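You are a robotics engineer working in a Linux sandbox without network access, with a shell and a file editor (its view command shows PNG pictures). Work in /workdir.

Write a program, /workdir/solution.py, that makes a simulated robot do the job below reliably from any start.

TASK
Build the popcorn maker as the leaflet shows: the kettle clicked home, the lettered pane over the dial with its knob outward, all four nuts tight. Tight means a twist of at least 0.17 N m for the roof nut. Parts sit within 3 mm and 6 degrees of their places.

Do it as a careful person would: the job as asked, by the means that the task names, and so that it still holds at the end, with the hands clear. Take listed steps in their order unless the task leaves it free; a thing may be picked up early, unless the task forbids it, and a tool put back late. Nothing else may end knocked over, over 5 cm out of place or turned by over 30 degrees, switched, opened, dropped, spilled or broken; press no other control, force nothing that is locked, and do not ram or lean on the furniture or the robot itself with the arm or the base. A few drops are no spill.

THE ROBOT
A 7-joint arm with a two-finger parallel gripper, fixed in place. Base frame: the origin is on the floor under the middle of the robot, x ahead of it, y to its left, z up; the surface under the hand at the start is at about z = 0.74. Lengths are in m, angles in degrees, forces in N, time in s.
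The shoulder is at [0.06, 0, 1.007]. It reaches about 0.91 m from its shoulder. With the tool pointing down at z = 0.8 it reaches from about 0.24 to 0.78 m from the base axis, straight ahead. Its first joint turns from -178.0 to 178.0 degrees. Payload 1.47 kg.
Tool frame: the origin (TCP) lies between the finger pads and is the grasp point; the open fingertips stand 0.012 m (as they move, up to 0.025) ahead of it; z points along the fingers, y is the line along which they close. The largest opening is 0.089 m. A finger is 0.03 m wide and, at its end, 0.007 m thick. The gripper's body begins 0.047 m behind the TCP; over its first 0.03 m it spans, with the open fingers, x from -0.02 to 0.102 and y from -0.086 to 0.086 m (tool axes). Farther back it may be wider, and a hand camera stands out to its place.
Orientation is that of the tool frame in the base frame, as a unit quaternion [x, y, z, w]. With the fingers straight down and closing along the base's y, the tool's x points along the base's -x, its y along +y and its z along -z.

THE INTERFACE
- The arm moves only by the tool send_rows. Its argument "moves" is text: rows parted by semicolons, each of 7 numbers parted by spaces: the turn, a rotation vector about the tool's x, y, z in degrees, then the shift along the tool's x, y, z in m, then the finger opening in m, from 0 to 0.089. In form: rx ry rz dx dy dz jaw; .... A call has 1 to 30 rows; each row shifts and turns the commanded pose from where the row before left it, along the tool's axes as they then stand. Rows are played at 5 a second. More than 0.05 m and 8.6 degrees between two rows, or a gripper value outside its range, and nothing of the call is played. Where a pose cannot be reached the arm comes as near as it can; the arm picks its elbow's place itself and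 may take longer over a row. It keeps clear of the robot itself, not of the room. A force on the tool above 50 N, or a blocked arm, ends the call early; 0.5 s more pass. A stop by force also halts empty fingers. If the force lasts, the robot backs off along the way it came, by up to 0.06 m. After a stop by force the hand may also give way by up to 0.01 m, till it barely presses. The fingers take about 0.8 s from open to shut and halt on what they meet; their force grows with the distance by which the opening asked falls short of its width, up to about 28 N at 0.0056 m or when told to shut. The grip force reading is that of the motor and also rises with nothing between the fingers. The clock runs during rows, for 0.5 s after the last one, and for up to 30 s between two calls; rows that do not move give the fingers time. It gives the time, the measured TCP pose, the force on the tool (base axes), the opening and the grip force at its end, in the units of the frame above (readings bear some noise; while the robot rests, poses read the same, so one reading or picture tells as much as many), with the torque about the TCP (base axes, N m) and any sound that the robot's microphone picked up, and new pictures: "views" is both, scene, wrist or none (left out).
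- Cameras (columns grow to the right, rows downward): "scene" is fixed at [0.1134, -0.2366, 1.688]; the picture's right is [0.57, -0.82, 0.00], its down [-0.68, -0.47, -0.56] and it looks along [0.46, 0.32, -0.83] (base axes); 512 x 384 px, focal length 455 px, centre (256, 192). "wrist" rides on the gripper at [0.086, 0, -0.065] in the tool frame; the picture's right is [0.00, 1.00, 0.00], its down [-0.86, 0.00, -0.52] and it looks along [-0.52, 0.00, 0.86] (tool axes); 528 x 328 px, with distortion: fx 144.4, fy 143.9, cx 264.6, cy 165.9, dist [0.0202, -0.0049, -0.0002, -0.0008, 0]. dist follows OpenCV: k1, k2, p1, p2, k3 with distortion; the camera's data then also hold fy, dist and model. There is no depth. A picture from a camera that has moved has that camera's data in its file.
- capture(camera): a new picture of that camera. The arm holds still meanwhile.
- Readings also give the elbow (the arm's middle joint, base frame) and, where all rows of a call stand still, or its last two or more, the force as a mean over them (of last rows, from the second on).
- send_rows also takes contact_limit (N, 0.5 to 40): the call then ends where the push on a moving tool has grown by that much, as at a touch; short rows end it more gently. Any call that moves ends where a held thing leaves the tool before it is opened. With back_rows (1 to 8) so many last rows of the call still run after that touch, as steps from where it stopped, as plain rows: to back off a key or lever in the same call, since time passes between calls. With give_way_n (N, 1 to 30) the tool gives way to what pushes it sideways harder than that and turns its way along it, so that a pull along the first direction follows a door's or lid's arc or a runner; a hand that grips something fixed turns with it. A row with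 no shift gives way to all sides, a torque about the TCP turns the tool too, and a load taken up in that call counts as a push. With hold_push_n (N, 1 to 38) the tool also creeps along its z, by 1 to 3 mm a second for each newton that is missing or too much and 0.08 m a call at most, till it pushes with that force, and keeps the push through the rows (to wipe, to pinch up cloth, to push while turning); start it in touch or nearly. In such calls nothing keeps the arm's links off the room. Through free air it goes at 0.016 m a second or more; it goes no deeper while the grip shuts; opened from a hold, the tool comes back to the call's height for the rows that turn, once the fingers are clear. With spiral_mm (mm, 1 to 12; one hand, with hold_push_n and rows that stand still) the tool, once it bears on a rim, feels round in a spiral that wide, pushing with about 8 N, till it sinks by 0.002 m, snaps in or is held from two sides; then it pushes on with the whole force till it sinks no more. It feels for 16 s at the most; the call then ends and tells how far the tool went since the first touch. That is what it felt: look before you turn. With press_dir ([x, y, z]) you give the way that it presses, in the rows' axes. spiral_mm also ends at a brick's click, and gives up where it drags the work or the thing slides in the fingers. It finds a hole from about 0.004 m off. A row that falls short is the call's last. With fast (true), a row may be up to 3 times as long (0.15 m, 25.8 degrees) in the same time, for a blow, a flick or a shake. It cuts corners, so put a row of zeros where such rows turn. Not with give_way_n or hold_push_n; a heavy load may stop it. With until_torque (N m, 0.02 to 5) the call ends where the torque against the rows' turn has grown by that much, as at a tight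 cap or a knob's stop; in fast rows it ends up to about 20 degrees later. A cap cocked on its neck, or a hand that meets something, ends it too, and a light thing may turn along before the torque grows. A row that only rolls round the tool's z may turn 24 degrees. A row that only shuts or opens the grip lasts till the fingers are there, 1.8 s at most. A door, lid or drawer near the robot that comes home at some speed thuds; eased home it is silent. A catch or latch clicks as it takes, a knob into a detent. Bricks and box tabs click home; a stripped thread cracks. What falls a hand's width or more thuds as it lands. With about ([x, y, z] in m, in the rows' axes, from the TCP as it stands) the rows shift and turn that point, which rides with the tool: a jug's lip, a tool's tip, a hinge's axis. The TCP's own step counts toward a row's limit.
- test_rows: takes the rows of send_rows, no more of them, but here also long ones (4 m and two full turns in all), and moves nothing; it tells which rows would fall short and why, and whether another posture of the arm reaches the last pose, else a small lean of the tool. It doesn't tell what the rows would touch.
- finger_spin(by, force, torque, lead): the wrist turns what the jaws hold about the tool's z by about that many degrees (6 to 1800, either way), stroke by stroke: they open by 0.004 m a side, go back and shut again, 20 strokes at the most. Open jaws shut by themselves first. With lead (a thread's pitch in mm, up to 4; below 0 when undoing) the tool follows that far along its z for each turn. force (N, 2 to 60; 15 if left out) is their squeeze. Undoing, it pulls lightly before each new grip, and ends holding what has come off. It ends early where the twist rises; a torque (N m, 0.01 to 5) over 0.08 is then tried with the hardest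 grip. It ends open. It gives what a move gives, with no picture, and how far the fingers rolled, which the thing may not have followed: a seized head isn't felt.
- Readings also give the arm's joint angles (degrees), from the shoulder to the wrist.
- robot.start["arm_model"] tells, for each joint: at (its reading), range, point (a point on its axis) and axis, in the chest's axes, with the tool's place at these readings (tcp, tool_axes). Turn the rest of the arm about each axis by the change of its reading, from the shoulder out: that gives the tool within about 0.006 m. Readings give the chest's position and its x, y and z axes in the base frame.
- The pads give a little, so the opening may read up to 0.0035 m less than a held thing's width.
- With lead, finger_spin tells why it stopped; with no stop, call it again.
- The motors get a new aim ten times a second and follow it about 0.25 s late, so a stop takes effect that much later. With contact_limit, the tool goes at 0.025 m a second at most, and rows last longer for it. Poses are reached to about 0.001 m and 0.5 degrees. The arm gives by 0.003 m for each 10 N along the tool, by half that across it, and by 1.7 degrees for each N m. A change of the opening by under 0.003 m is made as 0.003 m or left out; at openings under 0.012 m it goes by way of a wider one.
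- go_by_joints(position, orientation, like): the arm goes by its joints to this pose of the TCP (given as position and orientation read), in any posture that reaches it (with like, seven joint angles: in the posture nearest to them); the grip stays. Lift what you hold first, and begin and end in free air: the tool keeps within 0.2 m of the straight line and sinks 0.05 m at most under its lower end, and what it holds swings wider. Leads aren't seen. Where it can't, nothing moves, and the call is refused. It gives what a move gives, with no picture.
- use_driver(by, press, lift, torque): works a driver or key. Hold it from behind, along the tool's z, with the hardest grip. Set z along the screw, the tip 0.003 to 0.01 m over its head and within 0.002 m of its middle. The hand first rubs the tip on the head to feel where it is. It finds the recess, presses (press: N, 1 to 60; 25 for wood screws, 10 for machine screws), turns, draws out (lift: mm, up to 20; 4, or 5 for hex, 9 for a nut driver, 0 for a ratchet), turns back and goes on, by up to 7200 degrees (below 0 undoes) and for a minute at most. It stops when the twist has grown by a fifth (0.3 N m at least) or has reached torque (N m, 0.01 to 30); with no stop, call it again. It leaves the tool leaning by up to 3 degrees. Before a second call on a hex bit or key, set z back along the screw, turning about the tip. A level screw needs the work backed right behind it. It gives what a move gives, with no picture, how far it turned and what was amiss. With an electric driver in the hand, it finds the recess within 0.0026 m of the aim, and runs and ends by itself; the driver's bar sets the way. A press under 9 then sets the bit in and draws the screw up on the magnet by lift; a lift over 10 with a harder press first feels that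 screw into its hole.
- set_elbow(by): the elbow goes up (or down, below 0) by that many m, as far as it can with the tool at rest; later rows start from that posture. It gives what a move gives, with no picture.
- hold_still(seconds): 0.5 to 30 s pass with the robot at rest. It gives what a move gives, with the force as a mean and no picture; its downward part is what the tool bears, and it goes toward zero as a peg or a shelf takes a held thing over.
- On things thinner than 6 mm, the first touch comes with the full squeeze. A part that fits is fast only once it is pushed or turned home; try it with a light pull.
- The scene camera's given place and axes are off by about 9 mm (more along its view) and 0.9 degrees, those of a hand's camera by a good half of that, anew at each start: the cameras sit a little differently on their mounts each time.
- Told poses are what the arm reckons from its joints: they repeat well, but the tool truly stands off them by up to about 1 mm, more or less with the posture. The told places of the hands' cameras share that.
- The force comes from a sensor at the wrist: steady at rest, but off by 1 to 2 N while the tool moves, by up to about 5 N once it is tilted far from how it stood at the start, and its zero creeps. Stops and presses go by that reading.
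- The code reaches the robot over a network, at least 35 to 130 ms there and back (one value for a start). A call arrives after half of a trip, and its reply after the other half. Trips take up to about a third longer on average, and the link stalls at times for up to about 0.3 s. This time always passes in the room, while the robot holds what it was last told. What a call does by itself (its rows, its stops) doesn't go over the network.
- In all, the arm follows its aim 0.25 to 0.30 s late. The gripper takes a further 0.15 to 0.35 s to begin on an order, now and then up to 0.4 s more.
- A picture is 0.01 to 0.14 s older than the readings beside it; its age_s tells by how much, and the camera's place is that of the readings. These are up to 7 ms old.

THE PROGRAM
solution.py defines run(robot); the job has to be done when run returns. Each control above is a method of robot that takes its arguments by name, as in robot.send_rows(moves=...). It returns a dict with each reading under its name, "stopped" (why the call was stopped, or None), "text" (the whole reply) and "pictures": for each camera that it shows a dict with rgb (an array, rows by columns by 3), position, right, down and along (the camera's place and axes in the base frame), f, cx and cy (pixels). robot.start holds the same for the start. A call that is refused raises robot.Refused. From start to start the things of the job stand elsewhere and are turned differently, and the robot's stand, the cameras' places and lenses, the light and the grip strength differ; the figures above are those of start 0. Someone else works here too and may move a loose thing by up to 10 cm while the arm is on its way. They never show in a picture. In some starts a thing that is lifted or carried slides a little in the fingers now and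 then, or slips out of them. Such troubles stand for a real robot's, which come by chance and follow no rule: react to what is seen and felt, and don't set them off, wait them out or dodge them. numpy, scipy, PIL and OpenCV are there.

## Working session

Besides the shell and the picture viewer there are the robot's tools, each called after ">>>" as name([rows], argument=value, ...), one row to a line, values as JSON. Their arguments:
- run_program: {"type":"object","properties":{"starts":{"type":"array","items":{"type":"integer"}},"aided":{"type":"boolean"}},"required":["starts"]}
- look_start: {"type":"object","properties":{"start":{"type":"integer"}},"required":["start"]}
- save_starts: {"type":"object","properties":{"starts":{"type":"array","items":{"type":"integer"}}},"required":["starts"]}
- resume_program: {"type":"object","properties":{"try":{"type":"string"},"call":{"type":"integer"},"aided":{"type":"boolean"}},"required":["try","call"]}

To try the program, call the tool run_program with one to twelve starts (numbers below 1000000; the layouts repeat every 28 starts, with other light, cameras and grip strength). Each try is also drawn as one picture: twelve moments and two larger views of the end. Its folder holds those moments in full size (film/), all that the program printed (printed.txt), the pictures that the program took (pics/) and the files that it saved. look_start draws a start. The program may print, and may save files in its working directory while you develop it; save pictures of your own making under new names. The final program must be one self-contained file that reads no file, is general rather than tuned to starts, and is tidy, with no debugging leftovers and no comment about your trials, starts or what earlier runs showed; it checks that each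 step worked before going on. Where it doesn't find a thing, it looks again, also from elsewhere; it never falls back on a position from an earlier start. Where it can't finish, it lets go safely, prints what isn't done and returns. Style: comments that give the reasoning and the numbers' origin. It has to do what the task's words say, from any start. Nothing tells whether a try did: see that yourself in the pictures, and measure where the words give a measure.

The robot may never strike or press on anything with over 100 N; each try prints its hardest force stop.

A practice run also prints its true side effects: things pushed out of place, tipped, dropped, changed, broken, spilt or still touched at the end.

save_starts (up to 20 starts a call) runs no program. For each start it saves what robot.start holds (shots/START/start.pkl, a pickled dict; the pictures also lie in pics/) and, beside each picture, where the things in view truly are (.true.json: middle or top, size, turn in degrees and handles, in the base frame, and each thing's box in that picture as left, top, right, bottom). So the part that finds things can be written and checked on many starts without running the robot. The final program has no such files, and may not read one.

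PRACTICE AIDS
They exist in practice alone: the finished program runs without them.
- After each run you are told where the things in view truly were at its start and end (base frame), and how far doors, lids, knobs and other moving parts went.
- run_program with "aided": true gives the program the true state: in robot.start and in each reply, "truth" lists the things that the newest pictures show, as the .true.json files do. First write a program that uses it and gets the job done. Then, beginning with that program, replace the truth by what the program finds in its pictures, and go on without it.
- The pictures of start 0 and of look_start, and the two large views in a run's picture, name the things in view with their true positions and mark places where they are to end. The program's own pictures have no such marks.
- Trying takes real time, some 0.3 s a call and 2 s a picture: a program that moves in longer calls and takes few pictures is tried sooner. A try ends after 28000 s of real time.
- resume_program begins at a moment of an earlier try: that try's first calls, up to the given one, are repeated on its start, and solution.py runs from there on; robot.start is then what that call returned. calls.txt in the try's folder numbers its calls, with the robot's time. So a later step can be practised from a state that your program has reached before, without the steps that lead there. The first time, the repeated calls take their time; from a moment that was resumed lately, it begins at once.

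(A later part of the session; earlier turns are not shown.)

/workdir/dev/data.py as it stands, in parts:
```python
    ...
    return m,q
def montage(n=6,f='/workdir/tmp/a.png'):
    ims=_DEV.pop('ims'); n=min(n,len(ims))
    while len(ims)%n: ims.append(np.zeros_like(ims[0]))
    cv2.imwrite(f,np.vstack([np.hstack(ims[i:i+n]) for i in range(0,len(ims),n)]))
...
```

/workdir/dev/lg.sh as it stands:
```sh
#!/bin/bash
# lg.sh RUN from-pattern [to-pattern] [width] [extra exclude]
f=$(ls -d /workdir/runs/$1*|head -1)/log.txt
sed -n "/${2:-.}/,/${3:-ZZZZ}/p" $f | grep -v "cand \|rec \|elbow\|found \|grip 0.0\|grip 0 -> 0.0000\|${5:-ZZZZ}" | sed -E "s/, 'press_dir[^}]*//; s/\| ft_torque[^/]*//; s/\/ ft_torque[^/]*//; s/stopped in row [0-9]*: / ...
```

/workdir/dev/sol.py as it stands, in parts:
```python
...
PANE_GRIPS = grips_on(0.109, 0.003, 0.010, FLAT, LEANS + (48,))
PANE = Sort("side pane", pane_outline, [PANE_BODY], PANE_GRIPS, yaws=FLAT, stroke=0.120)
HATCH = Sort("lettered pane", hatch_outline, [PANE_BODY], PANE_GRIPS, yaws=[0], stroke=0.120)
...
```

```bash
cd /workdir && python3 - <<'E'
import sys; sys.path.insert(0,'dev')
from data import *
import re
fs=sorted(glob.glob('runs/023*/pics/*wrist.png')); meta=[json.loads(l) for l in open(glob.glob('runs/023*/pics.txt')[0])]
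print(len(fs),len(meta)); fs=fs[-len(meta):]
ims=[]
for f,m in zip(fs,meta):
    if m['held']=='side pane' and len(ims)<12:
        im=cv2.resize(cv2.imread(f)[40:280,235:295],None,fx=2.3,fy=3,interpolation=cv2.INTER_CUBIC); cv2.putText(im,f"{m['n']} {m['tag'][:4]}",(2,14),0,.5,(255,0,255),1); ims.append(im)
cv2.imwrite('tmp/a.png',np.hstack(ims))
E
bash dev/lg.sh 023 c519 ZZZ 150 "rows\|settle\|missed\|go_by\|pane <\|base <" | head -50
```

```text
197 197
[1046s c525] grip 0 -> .0032 24.8 [ 0.6 -0.5 -0.1]
[1048s c528] held side pane like 0.33 0.61 SLID d [ 0.2 6.9 -6.9] -7.7 TRUE [ 1. 1. -14.4] tilt 5 vs 5
[1053s c530] held side pane like 0.37 0.44 d [ 10.3 -0. -18.3] 12.3 TRUE [ 6.5 0.7 -6.8] tilt 8 vs 0
[1079s c539] above 112.4 side [ 3.2 -0.7]
[1098s c541] above 112.3 side [3.1 1.1]
[1102s c543] above 112.3 side [ 4.7 -0.2]
[1120s c545] above 112.2 side [ 5.6 -4.6]
[1124s c549] held side pane like 0.39 0.48 d [-0.1 0.1 3.9] -0.1 TRUE [16.7 2.9 -1.5] tilt 19 vs 0
[1130s c554] above 116.4 side [-0.1 0.1]
[1131s c555] above 111.3 side [-0.5 -0.2]
[1150s c557] above 110.1 side [-1.8 1. ]
[1154s c559] above 110.1 side [-2.4 0.9]
[1172s c561] above 111.3 side [ 1.4 -2.1]
[1177s c565] held side pane like 0.45 0.57 SLID d [-5.9 0. -7.2] -7.8 TRUE [13.4 0.9 -6.5] tilt 15 vs 0
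[1192s c572] above 104.4 side [-1.2 -3.1]
[1210s c574] above 102.1 side [-3.4 -2.5]
[1211s c575] above 99.7 side [-4.2 -2. ]
[1217s c576] home 1.1 side [-0.3 0.2]
[1227s c582] MISHAP the side pane is not in its place
[1327s c633] grip 0 -> .0032 25.3 [ 0.7 -0.2 -0.2]
[1329s c636] held side pane like 0.08 0.45 SLID d [ -0.2 12. -18.3] -14.0000 TRUE [-0.4 -0.1 -0.3] tilt 5 vs 5
[1334s c638] held side pane like 0.38 0.55 SLID d [-1.6 0.2 4.3] -1.8 TRUE [ 7.2 1.7 20.5] tilt 14 vs 0
[1338s c642] above 115.9 side [-0.2 0.5]
[1340s c643] above 103.6 side [-0.1 -0.4]
[1345s c645] above 92.7 side [0.2 2.7]
[1349s c647] above 92.6 side [0.8 2.1]
[1372s c649] above 35.6 side [-4. 7.8]
[1374s c650] above 25.1 side [-0.1 10. ]
[1375s c651] above 20.2 side [ 2. 11.3]
[1376s c652] above 15.8 side [ 2.9 11.8]
[1386s c656] held side pane like 0.58 0.65 d [ 0.5 0.2 -16.8] 0.3 TRUE [ 8.6 1.3 16.6] tilt 15 vs 1
[1392s c662] above 115.3 side [ 0.3 -0.1]
[1394s c663] above 103.8 side [0.7 0.1]
[1403s c665] above 93.1 side [1.2 3.3]
[1407s c667] above 92.9 side [2.1 3.6]
[1428s c669] above 34.8 side [-10.6 8.6]
[1430s c670] above 24.2 side [-8.2 9.9]
[1431s c671] above 20.6 side [-6.6 11.8]
[1433s c672] above 14.3 side [-5.1 13.6]
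[1435s c673] above 7.9 side [-2.8 15.3]
[1436s c674] home -3.6 side [-3.6 17.7]
[1445s c680] MISHAP the side pane is not in its place
[1750s c836] MISHAP no side pane was found
[2040s c989] MISHAP no side pane was found
```

View /workdir/tmp/a.png

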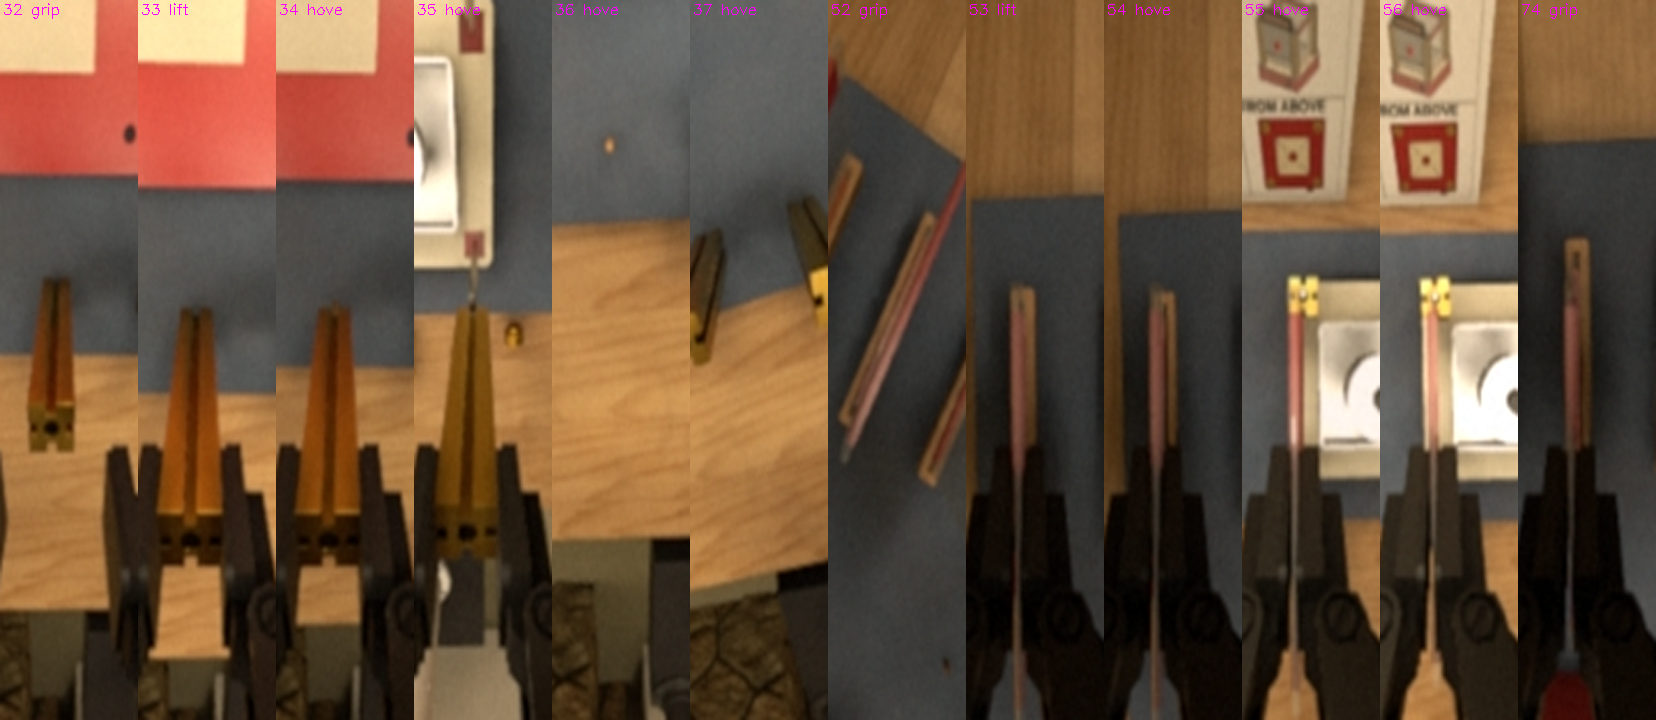

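```bash
cd /workdir && wc -l dev/p*.py && cat dev/p8_job.py
```

```text
  131 dev/p1_head.py
  185 dev/p2_arm.py
  253 dev/p3_vision.py
  220 dev/p4_parts.py
  264 dev/p5_find.py
  278 dev/p6_hand.py
  197 dev/p7_look.py
  308 dev/p8_job.py
 1836 total
# ---------------------------------------------------------------------------- the job

RODS = [quarter((ROD, ROD, 0)) for quarter in QUARTERS]

# The leaflet's steps, each with its seats in the base's frame, whose x axis points to the
# dial. The heights are those at which the parts rest when they are home.
STEPS = [(CATCHER, [Pose()]),
         (KETTLE, [Pose(0.028 * Z)]),
         (STIRRER, [Pose(0.040 * Z)]),
         (LID, [Pose(0.070 * Z)]),
         (POST, [Pose(rod - 0.004 * Z) for rod in RODS]),
         (PANE, [upright(ROD * level(side), side - 90) for side in (90, 180, 270)]),
         (HATCH, [upright(ROD * X, -90)]),
         (ROOF, [Pose(0.120 * Z)]),
         (NUT, [Pose(rod + 0.125 * Z) for rod in RODS])]


class Job(Bench):
    """Builds the parts in, one after another."""

    def free_spots(self, part, keep_clear=()):
        """A few flat places within easy reach that have room for the hand round them."""
        spots = flat_grid((0.38, -0.45), (0.62, 0.45), 0.02).reshape(-1, 3)
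        spots = spots[(np.abs(self.floor.beyond(spots)) > part.sort.radius + 0.012)
                      & (np.abs(np.hypot(*spots.T[:2]) - 0.52) < 0.1)
                      & (self.floor.beyond(spots) < 0.14)]
        taken = np.vstack([self.obstacles(but=part), *keep_clear])
        room = np.array([flat_distance(taken, spot).min() for spot in spots]) - part.sort.radius
        cost = flat_distance(spots, part.middle()) - 5 * np.minimum(room, 0.08)
        chosen = []
        for spot in spots[np.argsort(cost)]:
            if all(flat_distance(spot, other) > 0.05 for other in chosen):
                chosen.append(spot)
        return chosen[:4]

    def shift(self, part, keep_clear=()):
        """Stands a part on a free flat spot; failing that, lays it there turned sideways."""
        sort, spots = part.sort, self.free_spots(part, keep_clear)
        standing = [self.floor.rest(sort, spot, turn(yaw * Z)) for spot in spots for yaw in ROUND]
        choice = self.plan(part, standing, sort.all_grips, 0.02)
        if choice is None and part.pose.tilt > 30:
            now = heading_of(part.pose.R[:, 2])
            lying = [self.floor.rest(sort, spot,
                                     turn((heading_of(spot) + way - now) * Z) @ part.pose.R)
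                     for spot in spots for way in (-120, -90, 90, 120)]
            others = self.obstacles(but=part)
            lying = [pose for pose in lying
                     if any(self.drawback(pose @ grip.tool, grip.width + 0.016, others, 0.05) < 4
                            for grip in sort.all_grips if 120 < grip.tool.tilt < 140)]
            choice = self.plan(part, lying, sort.all_grips, 0.02)
        if choice is None:
            raise Failed(f"the hand cannot get at the {sort.name}")
        self.pick(part, choice[0])
        self.set_down(choice[1])

    def draw_base_nearer(self):
        """Slides the base by its pedestal until the hand can stand upright over every rod."""
        def spare(pose):
            axes = hand_axes(heading_of(pose.p))
            return min(wrist_state(Pose(pose(rod + 0.17 * Z), axes))[0] for rod in RODS)

        arm, base = self.arm, self.base
        inward = -level(heading_of(base.pose.p - SHOULDER))
        front, way = max(base.points(), key=lambda point: point @ inward), 0.0
        # It stays on the mat, and less than 0.05 m from where it stood.
        while (spare(base.pose + way * inward) < 0.04 and way + self.drawn < 0.043
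               and self.floor.beyond(front + way * inward) < -0.008):
            way += 0.004
        log('draw', way, spare(base.pose), spare(base.pose + way * inward))  #dev
        if way < 0.01:
            return
        goal = base.pose + way * inward
        path = np.vstack([base.points(), goal(BASE.body)])
        for part in [part for part in self.parts if not part.built]:
            if flat_distance(path, part.middle()).min() < part.sort.radius + 0.015:
                if not self.inspect(part):
                    raise Failed(f"the {part.sort.name} is no longer where it was")
                self.shift(part, [path])
        choice = self.plan(base, [goal], BASE.grips, 0.02)
        if choice is None:
            raise Failed("the hand cannot get at the base")
        self.approach(base, choice[0])
        self.close_on(base, choice[0])
        self.drawn += way
        # Aiming a little higher takes weight off its feet, so that it slides and does not tip.
        arm.push(arm.aim + 0.005 * Z)
        arm.push(arm.aim + way * inward, step=0.005)
        arm.push(arm.aim + -0.005 * Z)
        self.release()
        base.pose = goal
        self.measure_base(self.close_looks(base))

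    def fetch(self, sort, vacant):
        """Picks up a part so that it can go into a vacant seat. Gives its pose in that seat."""
        seats = [seat @ upright((0, 0, 0), yaw) for seat in vacant for yaw in sort.yaws]
        for _ in range(4):
            part = self.seek(sort)
            goals = [self.base.pose @ each for each in seats]
            # How a tipped part sits in the fingers is too uncertain for fitting it.
            steady = sort in PANES or part.pose.tilt < 4
            choice = steady and self.plan(part, goals, sort.grips, sort.stroke)
            if choice:
                self.pick(part, choice[0])
                return seats[goals.index(choice[1])]
            if sort in PANES:
                break
            self.shift(part)
        raise Failed(f"the {sort.name} cannot be taken so that it fits")

    def line_up(self, seat):
        """Holds the part just over the mouth of its seat, by a fresh look at both."""
        sort = self.held.sort
        self.travel(self.base.pose @ seat @ self.hold.inverse() + (sort.stroke + 0.02) * Z, rest=1)
        _DEV['tag'] = 'hover ' + sort.name  #dev
        view = self.watch_held()
        if sort is not ROOF:  # the roof hides the deck
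            self.measure_base([view], 0.0005)
        tool = self.base.pose @ seat @ self.hold.inverse()
        if self.drawback(tool, self.grip.width + 0.004, self.obstacles(), sort.stroke) == np.inf:
            raise Failed(f"the {sort.name} has slid too far in the fingers")
        self.arm.go(tool + (sort.stroke + 0.02) * Z)
        self.arm.settle(tool + (sort.stroke + 0.004) * Z, point=self.hold.p, tries=4)

    def wiggle(self):
        """Presses lightly and turns the part to and fro, for its corners to find their way."""
        tool, axis = self.arm.aim, Pose((self.arm.aim @ self.hold).p)
        poses = [moved(tool, np.array([0, 0, 0, 0, 0, yaw]), axis)
                 for yaw in (1, 2, 3, 2, 1, 0, -1, -2, -3, -2, -1, 0)]
        self.arm.play(poses, hold_push_n=3, press_dir=(-tool.R[2]).tolist())

    def lower(self, goal, slack=0.0015):
        """Pushes the held part down to its goal, gently, feeling round wherever it sticks."""
        arm, stroke = self.arm, self.held.sort.stroke
        if not arm.push(arm.aim + -0.009 * Z, step=0.0015, contact_limit=2):
            if self.above(goal) > slack:
                self.feel(3, spiral=3)
        remedies = [lambda: self.feel(3, spiral=3), self.wiggle, lambda: self.feel(3, spiral=5)]
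        for _ in range(12):
            left = self.above(goal)
            log('  above', round(left * 1e3, 1), 'side', np.round(((arm.tool @ self.hold).p - goal.p)[:2] * 1e3, 1))  #dev
            arm.push(arm.aim + -(left + 0.003) * Z, step=0.004 if stroke > 0.03 else 0.002,
                     contact_limit=5)
            if self.above(goal) < slack:
                log('  home', round(self.above(goal) * 1e3, 1), 'side', np.round(((arm.tool @ self.hold).p - goal.p)[:2] * 1e3, 1))  #dev
                return True
            if self.above(goal) > left - 0.002:
                if not remedies:
                    break
                remedies.pop(0)()
        return False

    def lift_out(self, goal):
        rest = self.held.sort.stroke + 0.015 - self.above(goal)
        if rest > 0 and not self.arm.push(self.arm.aim + rest * Z, step=0.004, contact_limit=10):
            raise Failed(f"the {self.held.sort.name} is stuck")

    def excess(self, part):
        """How far a part stands above where it is thought to be, felt with the shut fingers."""
        # On the pin in the kettle, on the catcher's wall, and else on top. One fingertip does
        # it, so that nothing wedges between the two; at a post their edge passes by the rod.
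        spots = {KETTLE: 0.036 * Z, CATCHER: self.grip.spot + 0.008 * Z}
        felt = self.touch(part.pose(spots.get(part.sort, part.sort.height * Z)),
                          0.021 * X if part.sort is POST else 0.0035 * Y)
        if felt is None:
            self.lost = True
            raise Failed(f"the {part.sort.name} is not in its place")
        return felt

    def click(self):
        """Presses the kettle, which the shut fingers touch, until it is heard to snap home."""
        for force in (24, 32):  # its catch takes about 20 N
            if "snap" not in self.arm.sounds:
                self.feel(force)
        return "snap" in self.arm.sounds

    def screw_down(self, goal):
        """Sets the held nut on its rod and spins it until it is tight."""
        arm = self.arm
        arm.push(arm.aim + -0.009 * Z, step=0.0015, contact_limit=2)
        log('  nut rests', round(self.above(goal) * 1e3, 1))  #dev
        # On its thread a nut rests 0.005 m above its seat; higher, it is on the rod's end.
        if self.above(goal) > 0.0065:
            self.feel(3, spiral=3)
            log('  nut rests', round(self.above(goal) * 1e3, 1))  #dev
        if not 0.002 < self.above(goal) < 0.007:
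            return False
        arm.loaded = False  # the fingers let go between strokes
        for _ in range(5):
            # The pitch is 1 mm. The twist asked is half as much again as the 0.17 N m needed.
            arm.call("finger_spin", by=1440, lead=1.0, torque=0.25, force=15)
            if arm.stopped:
                break
        return "torque asked" in str(arm.stopped)

    def build_in(self, sort, vacant):
        """Puts one part into one of the vacant seats, and strikes that off the list."""
        seat = self.fetch(sort, vacant)
        part, arm = self.held, self.arm
        for _ in range(3):
            self.line_up(seat)
            goal = self.base.pose @ seat
            arm.sounds.clear()
            if not (self.screw_down(goal) if sort is NUT else self.lower(goal, 0.0025)):
                self.lift_out(goal)
                continue
            self.release()
            part.pose = Pose(part.pose.at_height(goal.p[2]).p, goal.R)
            excess = self.excess(part)
            home = excess < 0.004 and self.click() if sort is KETTLE else excess < 0.002
            arm.go(arm.aim + 0.02 * Z, step=0.01)
            if home:
                part.pose, part.built = goal, True
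                vacant.remove(min(vacant, key=lambda each: flat_distance(each.p, seat.p)))
                return
            part.pose = part.pose + excess * Z
            arm.grip(self.grip.width + 0.006)
            self.close_on(part, self.grip)
            self.lift_out(goal)
        raise Failed(f"the {sort.name} does not go home")

    def put_away(self):
        """Sets the held part down where it is safe: a pane in its rack, others on a free spot."""
        arm, part = self.arm, self.held
        arm.push(self.above_all(arm.aim), step=0.005, contact_limit=10)
        self.watch_held()
        if part.sort in PANES:
            goals = [part.rack.pose @ quarter for quarter in QUARTERS[::2]]
        else:
            goals = [self.floor.rest(part.sort, spot, turn(yaw * Z))
                     for spot in self.free_spots(part) for yaw in ROUND]
        others = self.obstacles()
        goal = min(goals, key=lambda goal: self.drawback(goal @ self.hold.inverse(),
                                                         self.grip.width + 0.006, others, 0.03))
        self.set_down(goal)

    def let_go(self):
        """Frees the hand and takes it up clear."""
        arm = self.arm
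        if self.held and self.held is not self.base and arm.loaded and arm.gap > 0.001:
            try:
                self.put_away()
            except Failed:
                # Whatever is below, it is better set on that than dropped.
                arm.loaded, self.lost = False, True
                arm.push(arm.aim.at_height(TABLE + 0.03), step=0.005, contact_limit=3)
        self.held, arm.loaded = None, False
        arm.grip(min(OPEN, arm.gap + 0.008))
        arm.push(arm.aim + 0.03 * Z, step=0.005, contact_limit=10)
        self.withdraw()

    def attempt(self, step, *arguments):
        """Tries a step a few times, looking afresh after each mishap."""
        for again in range(5):
            try:
                if again:
                    self.let_go()
                if self.lost or again > 1:
                    self.survey()
                step(*arguments)
                return True
            except (Failed, self.arm.robot.Refused) as mishap:
                print(f"Mishap: {mishap}.")
                log('MISHAP', mishap)  #dev
        return False


def run(robot):
    job = Job(robot)
    left = [(sort, list(seats)) for sort, seats in STEPS]
    left = job.restore(left)  #dev
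    if job.attempt(job.draw_base_nearer):
        job.checkpoint(left)  #dev
        while left and job.attempt(job.build_in, *left[0]):
            left = [(sort, vacant) for sort, vacant in left if vacant]
            job.checkpoint(left)  #dev
    try:
        job.let_go()
    except (Failed, robot.Refused) as mishap:
        print(f"The hand may not be clear: {mishap}.")
    if left:
        print("Not built in: " + ", ".join(f"{len(seats)} {sort.name}" for sort, seats in left) + ".")
    else:
        print("The popcorn maker is built.")
#<dev
import pickle as _pk, glob as _gl, traceback as _tb
_SORTS = {s.name: s for s in (BASE, CATCHER, KETTLE, STIRRER, LID, POST, RACK, PANE, HATCH, ROOF, NUT)}
def _checkpoint(s, left):
    k = 17 - sum(len(v) for _, v in left); log('=== done', k, left and left[0][0].name); P = lambda p: (p.p, p.R)
    _pk.dump(dict(k=k, left=[(q.name, [P(x) for x in v]) for q, v in left], t=s.arm.reply['time'], tcp=s.arm.tool.p, mount=s.mount, aim=P(s.arm.aim), jaw=s.arm.jaw, call=_DEV['call'], floor=P(s.floor.pose), leaflet=s.leaflet, surveys=s.surveys,
        parts=[(p.sort.name, P(p.pose), p.built, s.parts.index(p.rack) if hasattr(p, 'rack') and p.rack in s.parts else None) for p in s.parts]), open(f"ck_{k:02d}_c{_DEV['call']}.pkl", 'wb'))
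def _restore(s, left):
    if s.arm.reply['time'] < 1: return left
    for f in sorted(_gl.glob('/workdir/runs/*/ck_*.pkl'))[::-1]:
        d = _pk.load(open(f, 'rb'))
        if 'floor' in d and abs(d['t'] - s.arm.reply['time']) < 0.3 and np.allclose(d['tcp'], s.arm.tool.p, atol=3e-4):
            s.mount, s.arm.aim, s.arm.jaw, _DEV['call'], s.leaflet, s.surveys, s.drawn = d['mount'], Pose(*d['aim']), d['jaw'], d['call'], d['leaflet'], d['surveys'], 1
            s.lost = False; s.floor = Floor.__new__(Floor); s.floor.pose = Pose(*d['floor'])
            s.parts = [Part(_SORTS[n], Pose(*p)) for n, p, _, _ in d['parts']]
            for part, (_, _, built, rack) in zip(s.parts, d['parts']):
                part.built = built
                if rack is not None: part.rack = s.parts[rack]
            s.base = s.parts[0]; return [(_SORTS[n], [Pose(*x) for x in v]) for n, v in d['left']]
    raise Exception('no checkpoint')
Job.checkpoint, Job.restore, _run = _checkpoint, _restore, run
def run(robot):
    try: _run(robot)
    except Exception: log(_tb.format_exc()); print(_tb.format_exc()[-200:])
#>dev
```

```bash
cd /workdir && cat dev/p6_hand.py
```

```text
# ---------------------------------------------------------------------------- handling

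def clearance(tool, gap, points):
    """The distance from the hand to the nearest of some points."""
    local = tool.inverse()(points)
    local = local[(np.abs(local - (0.02, 0, -0.12)) < (0.11, 0.12, 0.18)).all(1)]
    if len(local) == 0:
        return 0.03
    boxes = hand_boxes(gap)
    outside = np.maximum(boxes[:, None, 0] - local, local - boxes[:, None, 1]).clip(0)
    return np.sqrt((outside ** 2).sum(2).min())


def hand_corners(tool, gap):
    return tool(np.vstack([corners(box) for box in hand_boxes(gap)]))


def within_reach(tool):
    """The pose, drawn in toward the robot or pushed out from it as far as the arm needs."""
    outward = level(heading_of(tool.p - SHOULDER))
    while wrist_state(tool)[0] < 0.012 and np.hypot(*tool.p[:2]) > 0.4:
        tool = tool + -0.004 * outward
    return tool


def viewpoint(camera, heading, lean):
    axes = hand_axes(heading, lean)
    return within_reach(Pose(camera - axes @ CAMERA.p, axes))


def rise(tool):
    """The way out from a grip: as near to straight up as the fingers' faces allow."""
    return unit(Z - tool.R[2, 1] * tool.R[:, 1])


class Hand:
    """Moves among the parts, picks them up, carries them and sets them down."""

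    def __init__(self, robot):
        self.arm = Arm(robot)
        self.mount = np.zeros(6)  # the camera's shift and turn from where it is said to be
        self.floor = None
        self.leaflet = np.zeros((0, 3))
        self.parts = []
        self.held = None          # the part in the fingers,
        self.hold = None          # its pose in the tool frame,
        self.grip = None          # the way it was taken,
        self.sighted = None       # and where the camera sees it, which is off by a little

    def snap(self):
        _DEV['call'] += 1; _DEV['pic'] += 1  #dev
        reply = self.arm.robot.capture(camera="wrist")
        view = View(reply["pictures"]["wrist"], self.arm.tool.p, self.arm.gap, self.mount)
        #<dev
        view.number = _DEV['pic']; view.truth = reply.get('truth')
        with open('pics.txt', 'a') as f: f.write(_json.dumps({'n': _DEV['pic'], 'tcp': self.arm.tool.p.tolist(), 'gap': self.arm.gap, 'mount': self.mount.tolist(), 'held': self.held and self.held.sort.name, 'hold': self.held and [self.hold.p.tolist(), self.hold.R.tolist()], 'truth': view.truth, 'tag': _DEV.get('tag')}) + '\n')
        #>dev
        return view

    def obstacles(self, but=None):
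        return np.vstack([self.leaflet] + [part.points() for part in self.parts
                                           if part not in (but, self.held)])

    def above_all(self, tool):
        """The pose raised until the hand and its load clear everything that stands."""
        bottom = hand_corners(tool, self.arm.jaw)[:, 2].min()
        if self.held:
            bottom = min(bottom, (tool @ self.hold)(self.held.sort.body)[:, 2].min() - 0.01)
        roofed = any(part.sort is ROOF and part.built for part in self.parts)
        skyline = MAT + DECK + ROD_TOP + (0.030 if roofed else 0)
        return tool + max(0, skyline + 0.015 - bottom) * Z

    def climb(self, tool):
        heights = spread(tool.p[2], self.above_all(tool).p[2], 0.04)
        return [within_reach(tool.at_height(z)) for z in heights[1:]]

    def travel(self, target, rest=0):
        """Goes up, across and down to a pose."""
        up, down = [self.arm.aim] + self.climb(self.arm.aim), self.climb(target)[::-1] + [target]
        # A turn of the hand can swing its load lower than it hangs at either end.
        across = [within_reach(self.above_all(tool)) for tool in between(up[-1], down[0], 0.045)]
        self.arm.go(*up[1:], *across[:-1], *down, rest=rest)

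    def withdraw(self):
        """Rises over everything."""
        self.arm.go(self.arm.aim, *self.climb(self.arm.aim))
        # The elbow drifts aside over many moves, and would take the wrist to its stops.
        if abs(self.arm.reply["joint angles"][2]) > 45:
            log('  elbow', self.arm.reply['joint angles'])  #dev
            self.start_afresh()

    def start_afresh(self):
        """Unwinds the arm. Going by joints may sink the tool by 0.05 m, so it rises first."""
        safe = self.above_all(self.arm.aim + -0.05 * Z) + 0.05 * Z
        if safe.p[2] > self.arm.aim.p[2] + 0.001:
            self.arm.play(between(self.arm.aim, self.above_all(self.arm.aim), 0.04))
            self.arm.play(between(self.arm.aim, within_reach(safe), 0.04))
        self.arm.untwist(Pose((0.46, 0.2, max(1.04, safe.p[2])), hand_axes(0, 10)))

    def look(self, camera, heading=0.0, lean=0.0):
        """A picture with the camera at a place, or as much higher as it takes to be clear."""
        tool, obstacles = viewpoint(camera, heading, lean), self.obstacles()
        while clearance(tool, OPEN, obstacles) < 0.015 and tool.p[2] < 1.1:
            tool = within_reach(tool + 0.01 * Z)
        self.travel(tool, rest=1)
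        return self.snap()

    def look_at(self, points, camera):
        """A picture from a place, with the hand turned so that it shows the points well."""
        def cost(choice):
            tool = viewpoint(camera, *choice)
            lens = tool @ CAMERA
            x, y, z = lens.inverse()(points).T
            # The part of the picture that is sharp and lies above the fingers.
            inside = (np.abs(x) < 1.3 * z) & (-0.9 * z < y) & (y < 0.12 * z)
            return (10 * (not reachable(tool)) - 5 * inside.mean() + choice[1] / 60
                    + 30 * flat_distance(lens.p, camera) + np.abs(x / z).mean() / 2
                    + abs(wrap(choice[0] - self.arm.aim.yaw)) / 360)

        azimuth = heading_of(camera - SHOULDER)
        choices = itertools.product(azimuth + np.arange(-120, 121, 30), (0, 15, 30))
        return self.look(camera, *min(choices, key=cost))

    def drawback(self, tool, gap, points, stroke):
        """A cost for working at a tool pose and up to `stroke` above it; infinite if we cannot."""
        top = tool + stroke * Z
        if tool.tilt < 120 or not (reachable(tool) and reachable(top)):
            return np.inf
        hand = hand_corners(tool, gap)
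        room = clearance(tool, gap, points)
        if room < 0.001 or (hand[:, 2] - self.floor.height(hand, 0.002)).min() < 0.0004:
            return np.inf
        spare, bend, roll = wrist_state(top)
        return ((max(0, 0.012 - room) / 0.005) ** 2 + (max(0, 0.04 - spare) / 0.02) ** 2
                + (roll / 110) ** 4 + max(0, 30 - bend) / 15 + (180 - tool.tilt) / 24)

    def plan(self, part, goals, grips, stroke):
        """The best grip and goal: reachable and clear both where the part is and where it goes."""
        others, known = self.obstacles(but=part), {}
        best, choice = np.inf, None
        for grip in grips:
            tool = part.pose @ grip.tool
            first = self.drawback(tool, min(OPEN, grip.width + 0.016), others, 0.05)
            # Pads that close on a slope would push the part away along the table.
            first += (tool.R[2, 1] / 0.15) ** 2 if abs(tool.R[2, 1]) < 0.35 else np.inf
            for goal in goals if first < best else []:
                there = goal @ grip.tool
                key = np.round(np.append(there.p * 1000, there.R * 100)).astype(int).tobytes()
                if key not in known:
                    known[key] = self.drawback(there, grip.width + 0.004, others, stroke + 0.02)
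                if first + known[key] < best:
                    best, choice = first + known[key], (grip, goal)
        log('plan', part.sort.name, part.pose, round(best, 2), choice and (part.pose @ choice[0].tool, choice[1] @ choice[0].tool))  #dev
        return choice

    def close_on(self, part, grip):
        """From just above a grip, goes down and shuts the fingers."""
        arm, tool = self.arm, part.pose @ grip.tool
        arm.go(tool + 0.025 * rise(tool))
        if not arm.push(tool, step=0.005, contact_limit=4):
            raise Failed(f"the fingers met something on their way to the {part.sort.name}")
        arm.settle(tool, 0.0005, tries=3)
        arm.grip(0)
        # The pads give, so the opening reads a little under the width.
        if not -0.004 < arm.gap - grip.width < 0.002 or arm.gap < 0.001:
            raise Failed(f"the fingers missed the {part.sort.name}")
        hold = arm.tool.inverse() @ part.pose
        # The fingers have drawn the part to the middle between them, and square to their faces.
        closing = hold.R @ grip.tool.R[:, 1]
        if part.sort.yaws is ROUND or part.sort is ROOF:
            closing = unit(Y - hold.R[1, 2] * hold.R[:, 2])
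        axes = turn(np.degrees(np.cross(closing, Y))) @ hold.R
        self.hold = Pose(hold(grip.spot) * (1, 0, 1) - axes @ grip.spot, axes)
        self.held, self.grip, arm.loaded = part, grip, True
        _DEV['tag'] = 'gripped ' + part.sort.name  #dev
        self.sighted, _ = self.fit_held(self.snap(), self.hold)

    def approach(self, part, grip):
        """Goes to just above a grip, and looks whether the part is still there."""
        self.arm.jaw = min(OPEN, grip.width + 0.016)
        tool = part.pose @ grip.tool
        self.travel(tool + 0.045 * rise(tool), rest=1)
        if part.sort not in PANES:  # from there a pane shows only its edge
            _DEV['tag'] = 'pregrasp ' + part.sort.name  #dev
            view = self.snap()
            pose, _ = fit_pose([view], part.sort.outline, part.pose, (0.001, 0.001, 0, 0, 0, 1))
            seen = resemblance([view], part.sort, pose)
            log('  pregrasp', part.sort.name, round(seen, 2), np.round((pose.p - part.pose.p) * 1e3, 1)); dbg('pre', view, placed(part.sort.outline(pose.inverse()(view.camera.p)), pose))  #dev
            if seen < 0.25:
                raise Failed(f"the {part.sort.name} is no longer where it was")
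            part.pose = pose

    def pick(self, part, grip):
        self.approach(part, grip)
        self.close_on(part, grip)
        self.arm.go(self.arm.aim + 0.03 * Z, step=0.007)
        _DEV['tag'] = 'lifted ' + part.sort.name  #dev
        self.watch_held()

    def fit_held(self, view, hold):
        """The held part's pose in the tool frame; it can only slide or swing between the pads."""
        sort, pads = self.held.sort, view.tool @ Pose(self.hold(self.grip.spot))
        pose, _ = fit_pose([view], sort.outline, view.tool @ hold,
                           (0.001, 0.0003, 0.002, 0.3, 2, 0.5), about=pads)
        return view.tool.inverse() @ pose, resemblance([view], sort, pose)

    def watch_held(self):
        """Takes a picture, and follows the held part if it has slid in the fingers."""
        view, sort = self.snap(), self.held.sort
        pads = Pose(self.hold(self.grip.spot))
        drops = np.outer(np.arange(-0.004, 0.021, 0.001), -Z)
        guesses = []
        for swing in range(-20, 21, 2):
            pose = view.tool @ moved(self.sighted, np.array([0, 0, 0, 0, swing, 0]), pads)
            scores = likeness([view], sort.outline, pose, drops)
            guesses.append((scores.max(), view.tool.inverse() @ (pose + drops[scores.argmax()])))
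        seen, score = self.fit_held(view, max(guesses, key=lambda guess: guess[0])[1])
        still = resemblance([view], sort, view.tool @ self.sighted)
        change = seen @ self.sighted.inverse()
        slid = score > still + 0.12
        #<dev
        tr = ''
        if view.truth:
            c = (view.tool @ self.hold)(sort.middle); t = min(view.truth, key=lambda t: np.linalg.norm(c - t['centre']))
            tr = f"TRUE {np.round((t['centre'] - c) * 1e3, 1)} tilt {t['tilt']} vs {(view.tool @ self.hold).tilt:.0f}"
        log('  held', sort.name, 'like', round(still, 2), round(score, 2), 'SLID' if slid else '', 'd', np.round(view.tool.R @ ((change @ self.hold)(sort.middle) - self.hold(sort.middle)) * 1e3, 1), round(rotvec(change.R)[1], 1), tr)
        dbg('held', view, placed(sort.outline((view.tool @ seen).inverse()(view.camera.p)), view.tool @ seen))
        #>dev
        if slid:
            self.hold, self.sighted = change @ self.hold, seen
        if sort not in PANES:
            for piece in sort.pieces:
                view.hide((view.tool @ self.hold)(piece))
        return view

    def above(self, goal):
        """How far the held part still stands above its goal."""
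        return (self.arm.tool @ self.hold).p[2] - goal.p[2]

    def feel(self, force, spiral=None):
        """Presses straight down, if need be feeling round for a hole."""
        options = {"spiral_mm": spiral} if spiral else {}
        self.arm.play([self.arm.aim] * 3, hold_push_n=force,
                      press_dir=(-self.arm.aim.R[2]).tolist(), **options)
        if not self.arm.stopped:
            # The robot's aim now lies deeper than the tool, by what the arm gives.
            self.arm.aim = self.arm.aim + -force / 1500 * Z

    def release(self):
        arm = self.arm
        self.held.pose = arm.tool @ self.hold
        self.held, arm.loaded = None, False
        arm.grip(self.grip.width + 0.006)
        arm.go(arm.aim + 0.03 * rise(arm.aim), step=0.01)

    def set_down(self, goal):
        self.travel(goal @ self.hold.inverse() + 0.025 * Z, rest=1)
        self.watch_held()
        self.arm.go(goal @ self.hold.inverse() + 0.015 * Z)
        self.arm.push(self.arm.aim + -0.025 * Z, step=0.003, contact_limit=3)
        self.release()

    def touch(self, point, aside):
        """Shuts the fingers and feels how far something stands above a point; None if nothing.

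        The hand stands `aside`, in its own axes.
        """
        arm = self.arm
        axes = hand_axes(arm.aim.yaw)
        tool = Pose(point + axes @ aside + tip_length(0) * Z, axes)
        arm.go(arm.aim + max(0, tool.p[2] + 0.02 - arm.aim.p[2]) * Z)
        arm.grip(0)
        arm.go(tool.at_height(arm.aim.p[2]), rest=1)
        if arm.push(tool + -0.005 * Z, step=0.003, contact_limit=2):
            return None
        log('  touch', round((arm.tool.p[2] - tool.p[2]) * 1e3, 1))  #dev
        return arm.tool.p[2] - tool.p[2]
```

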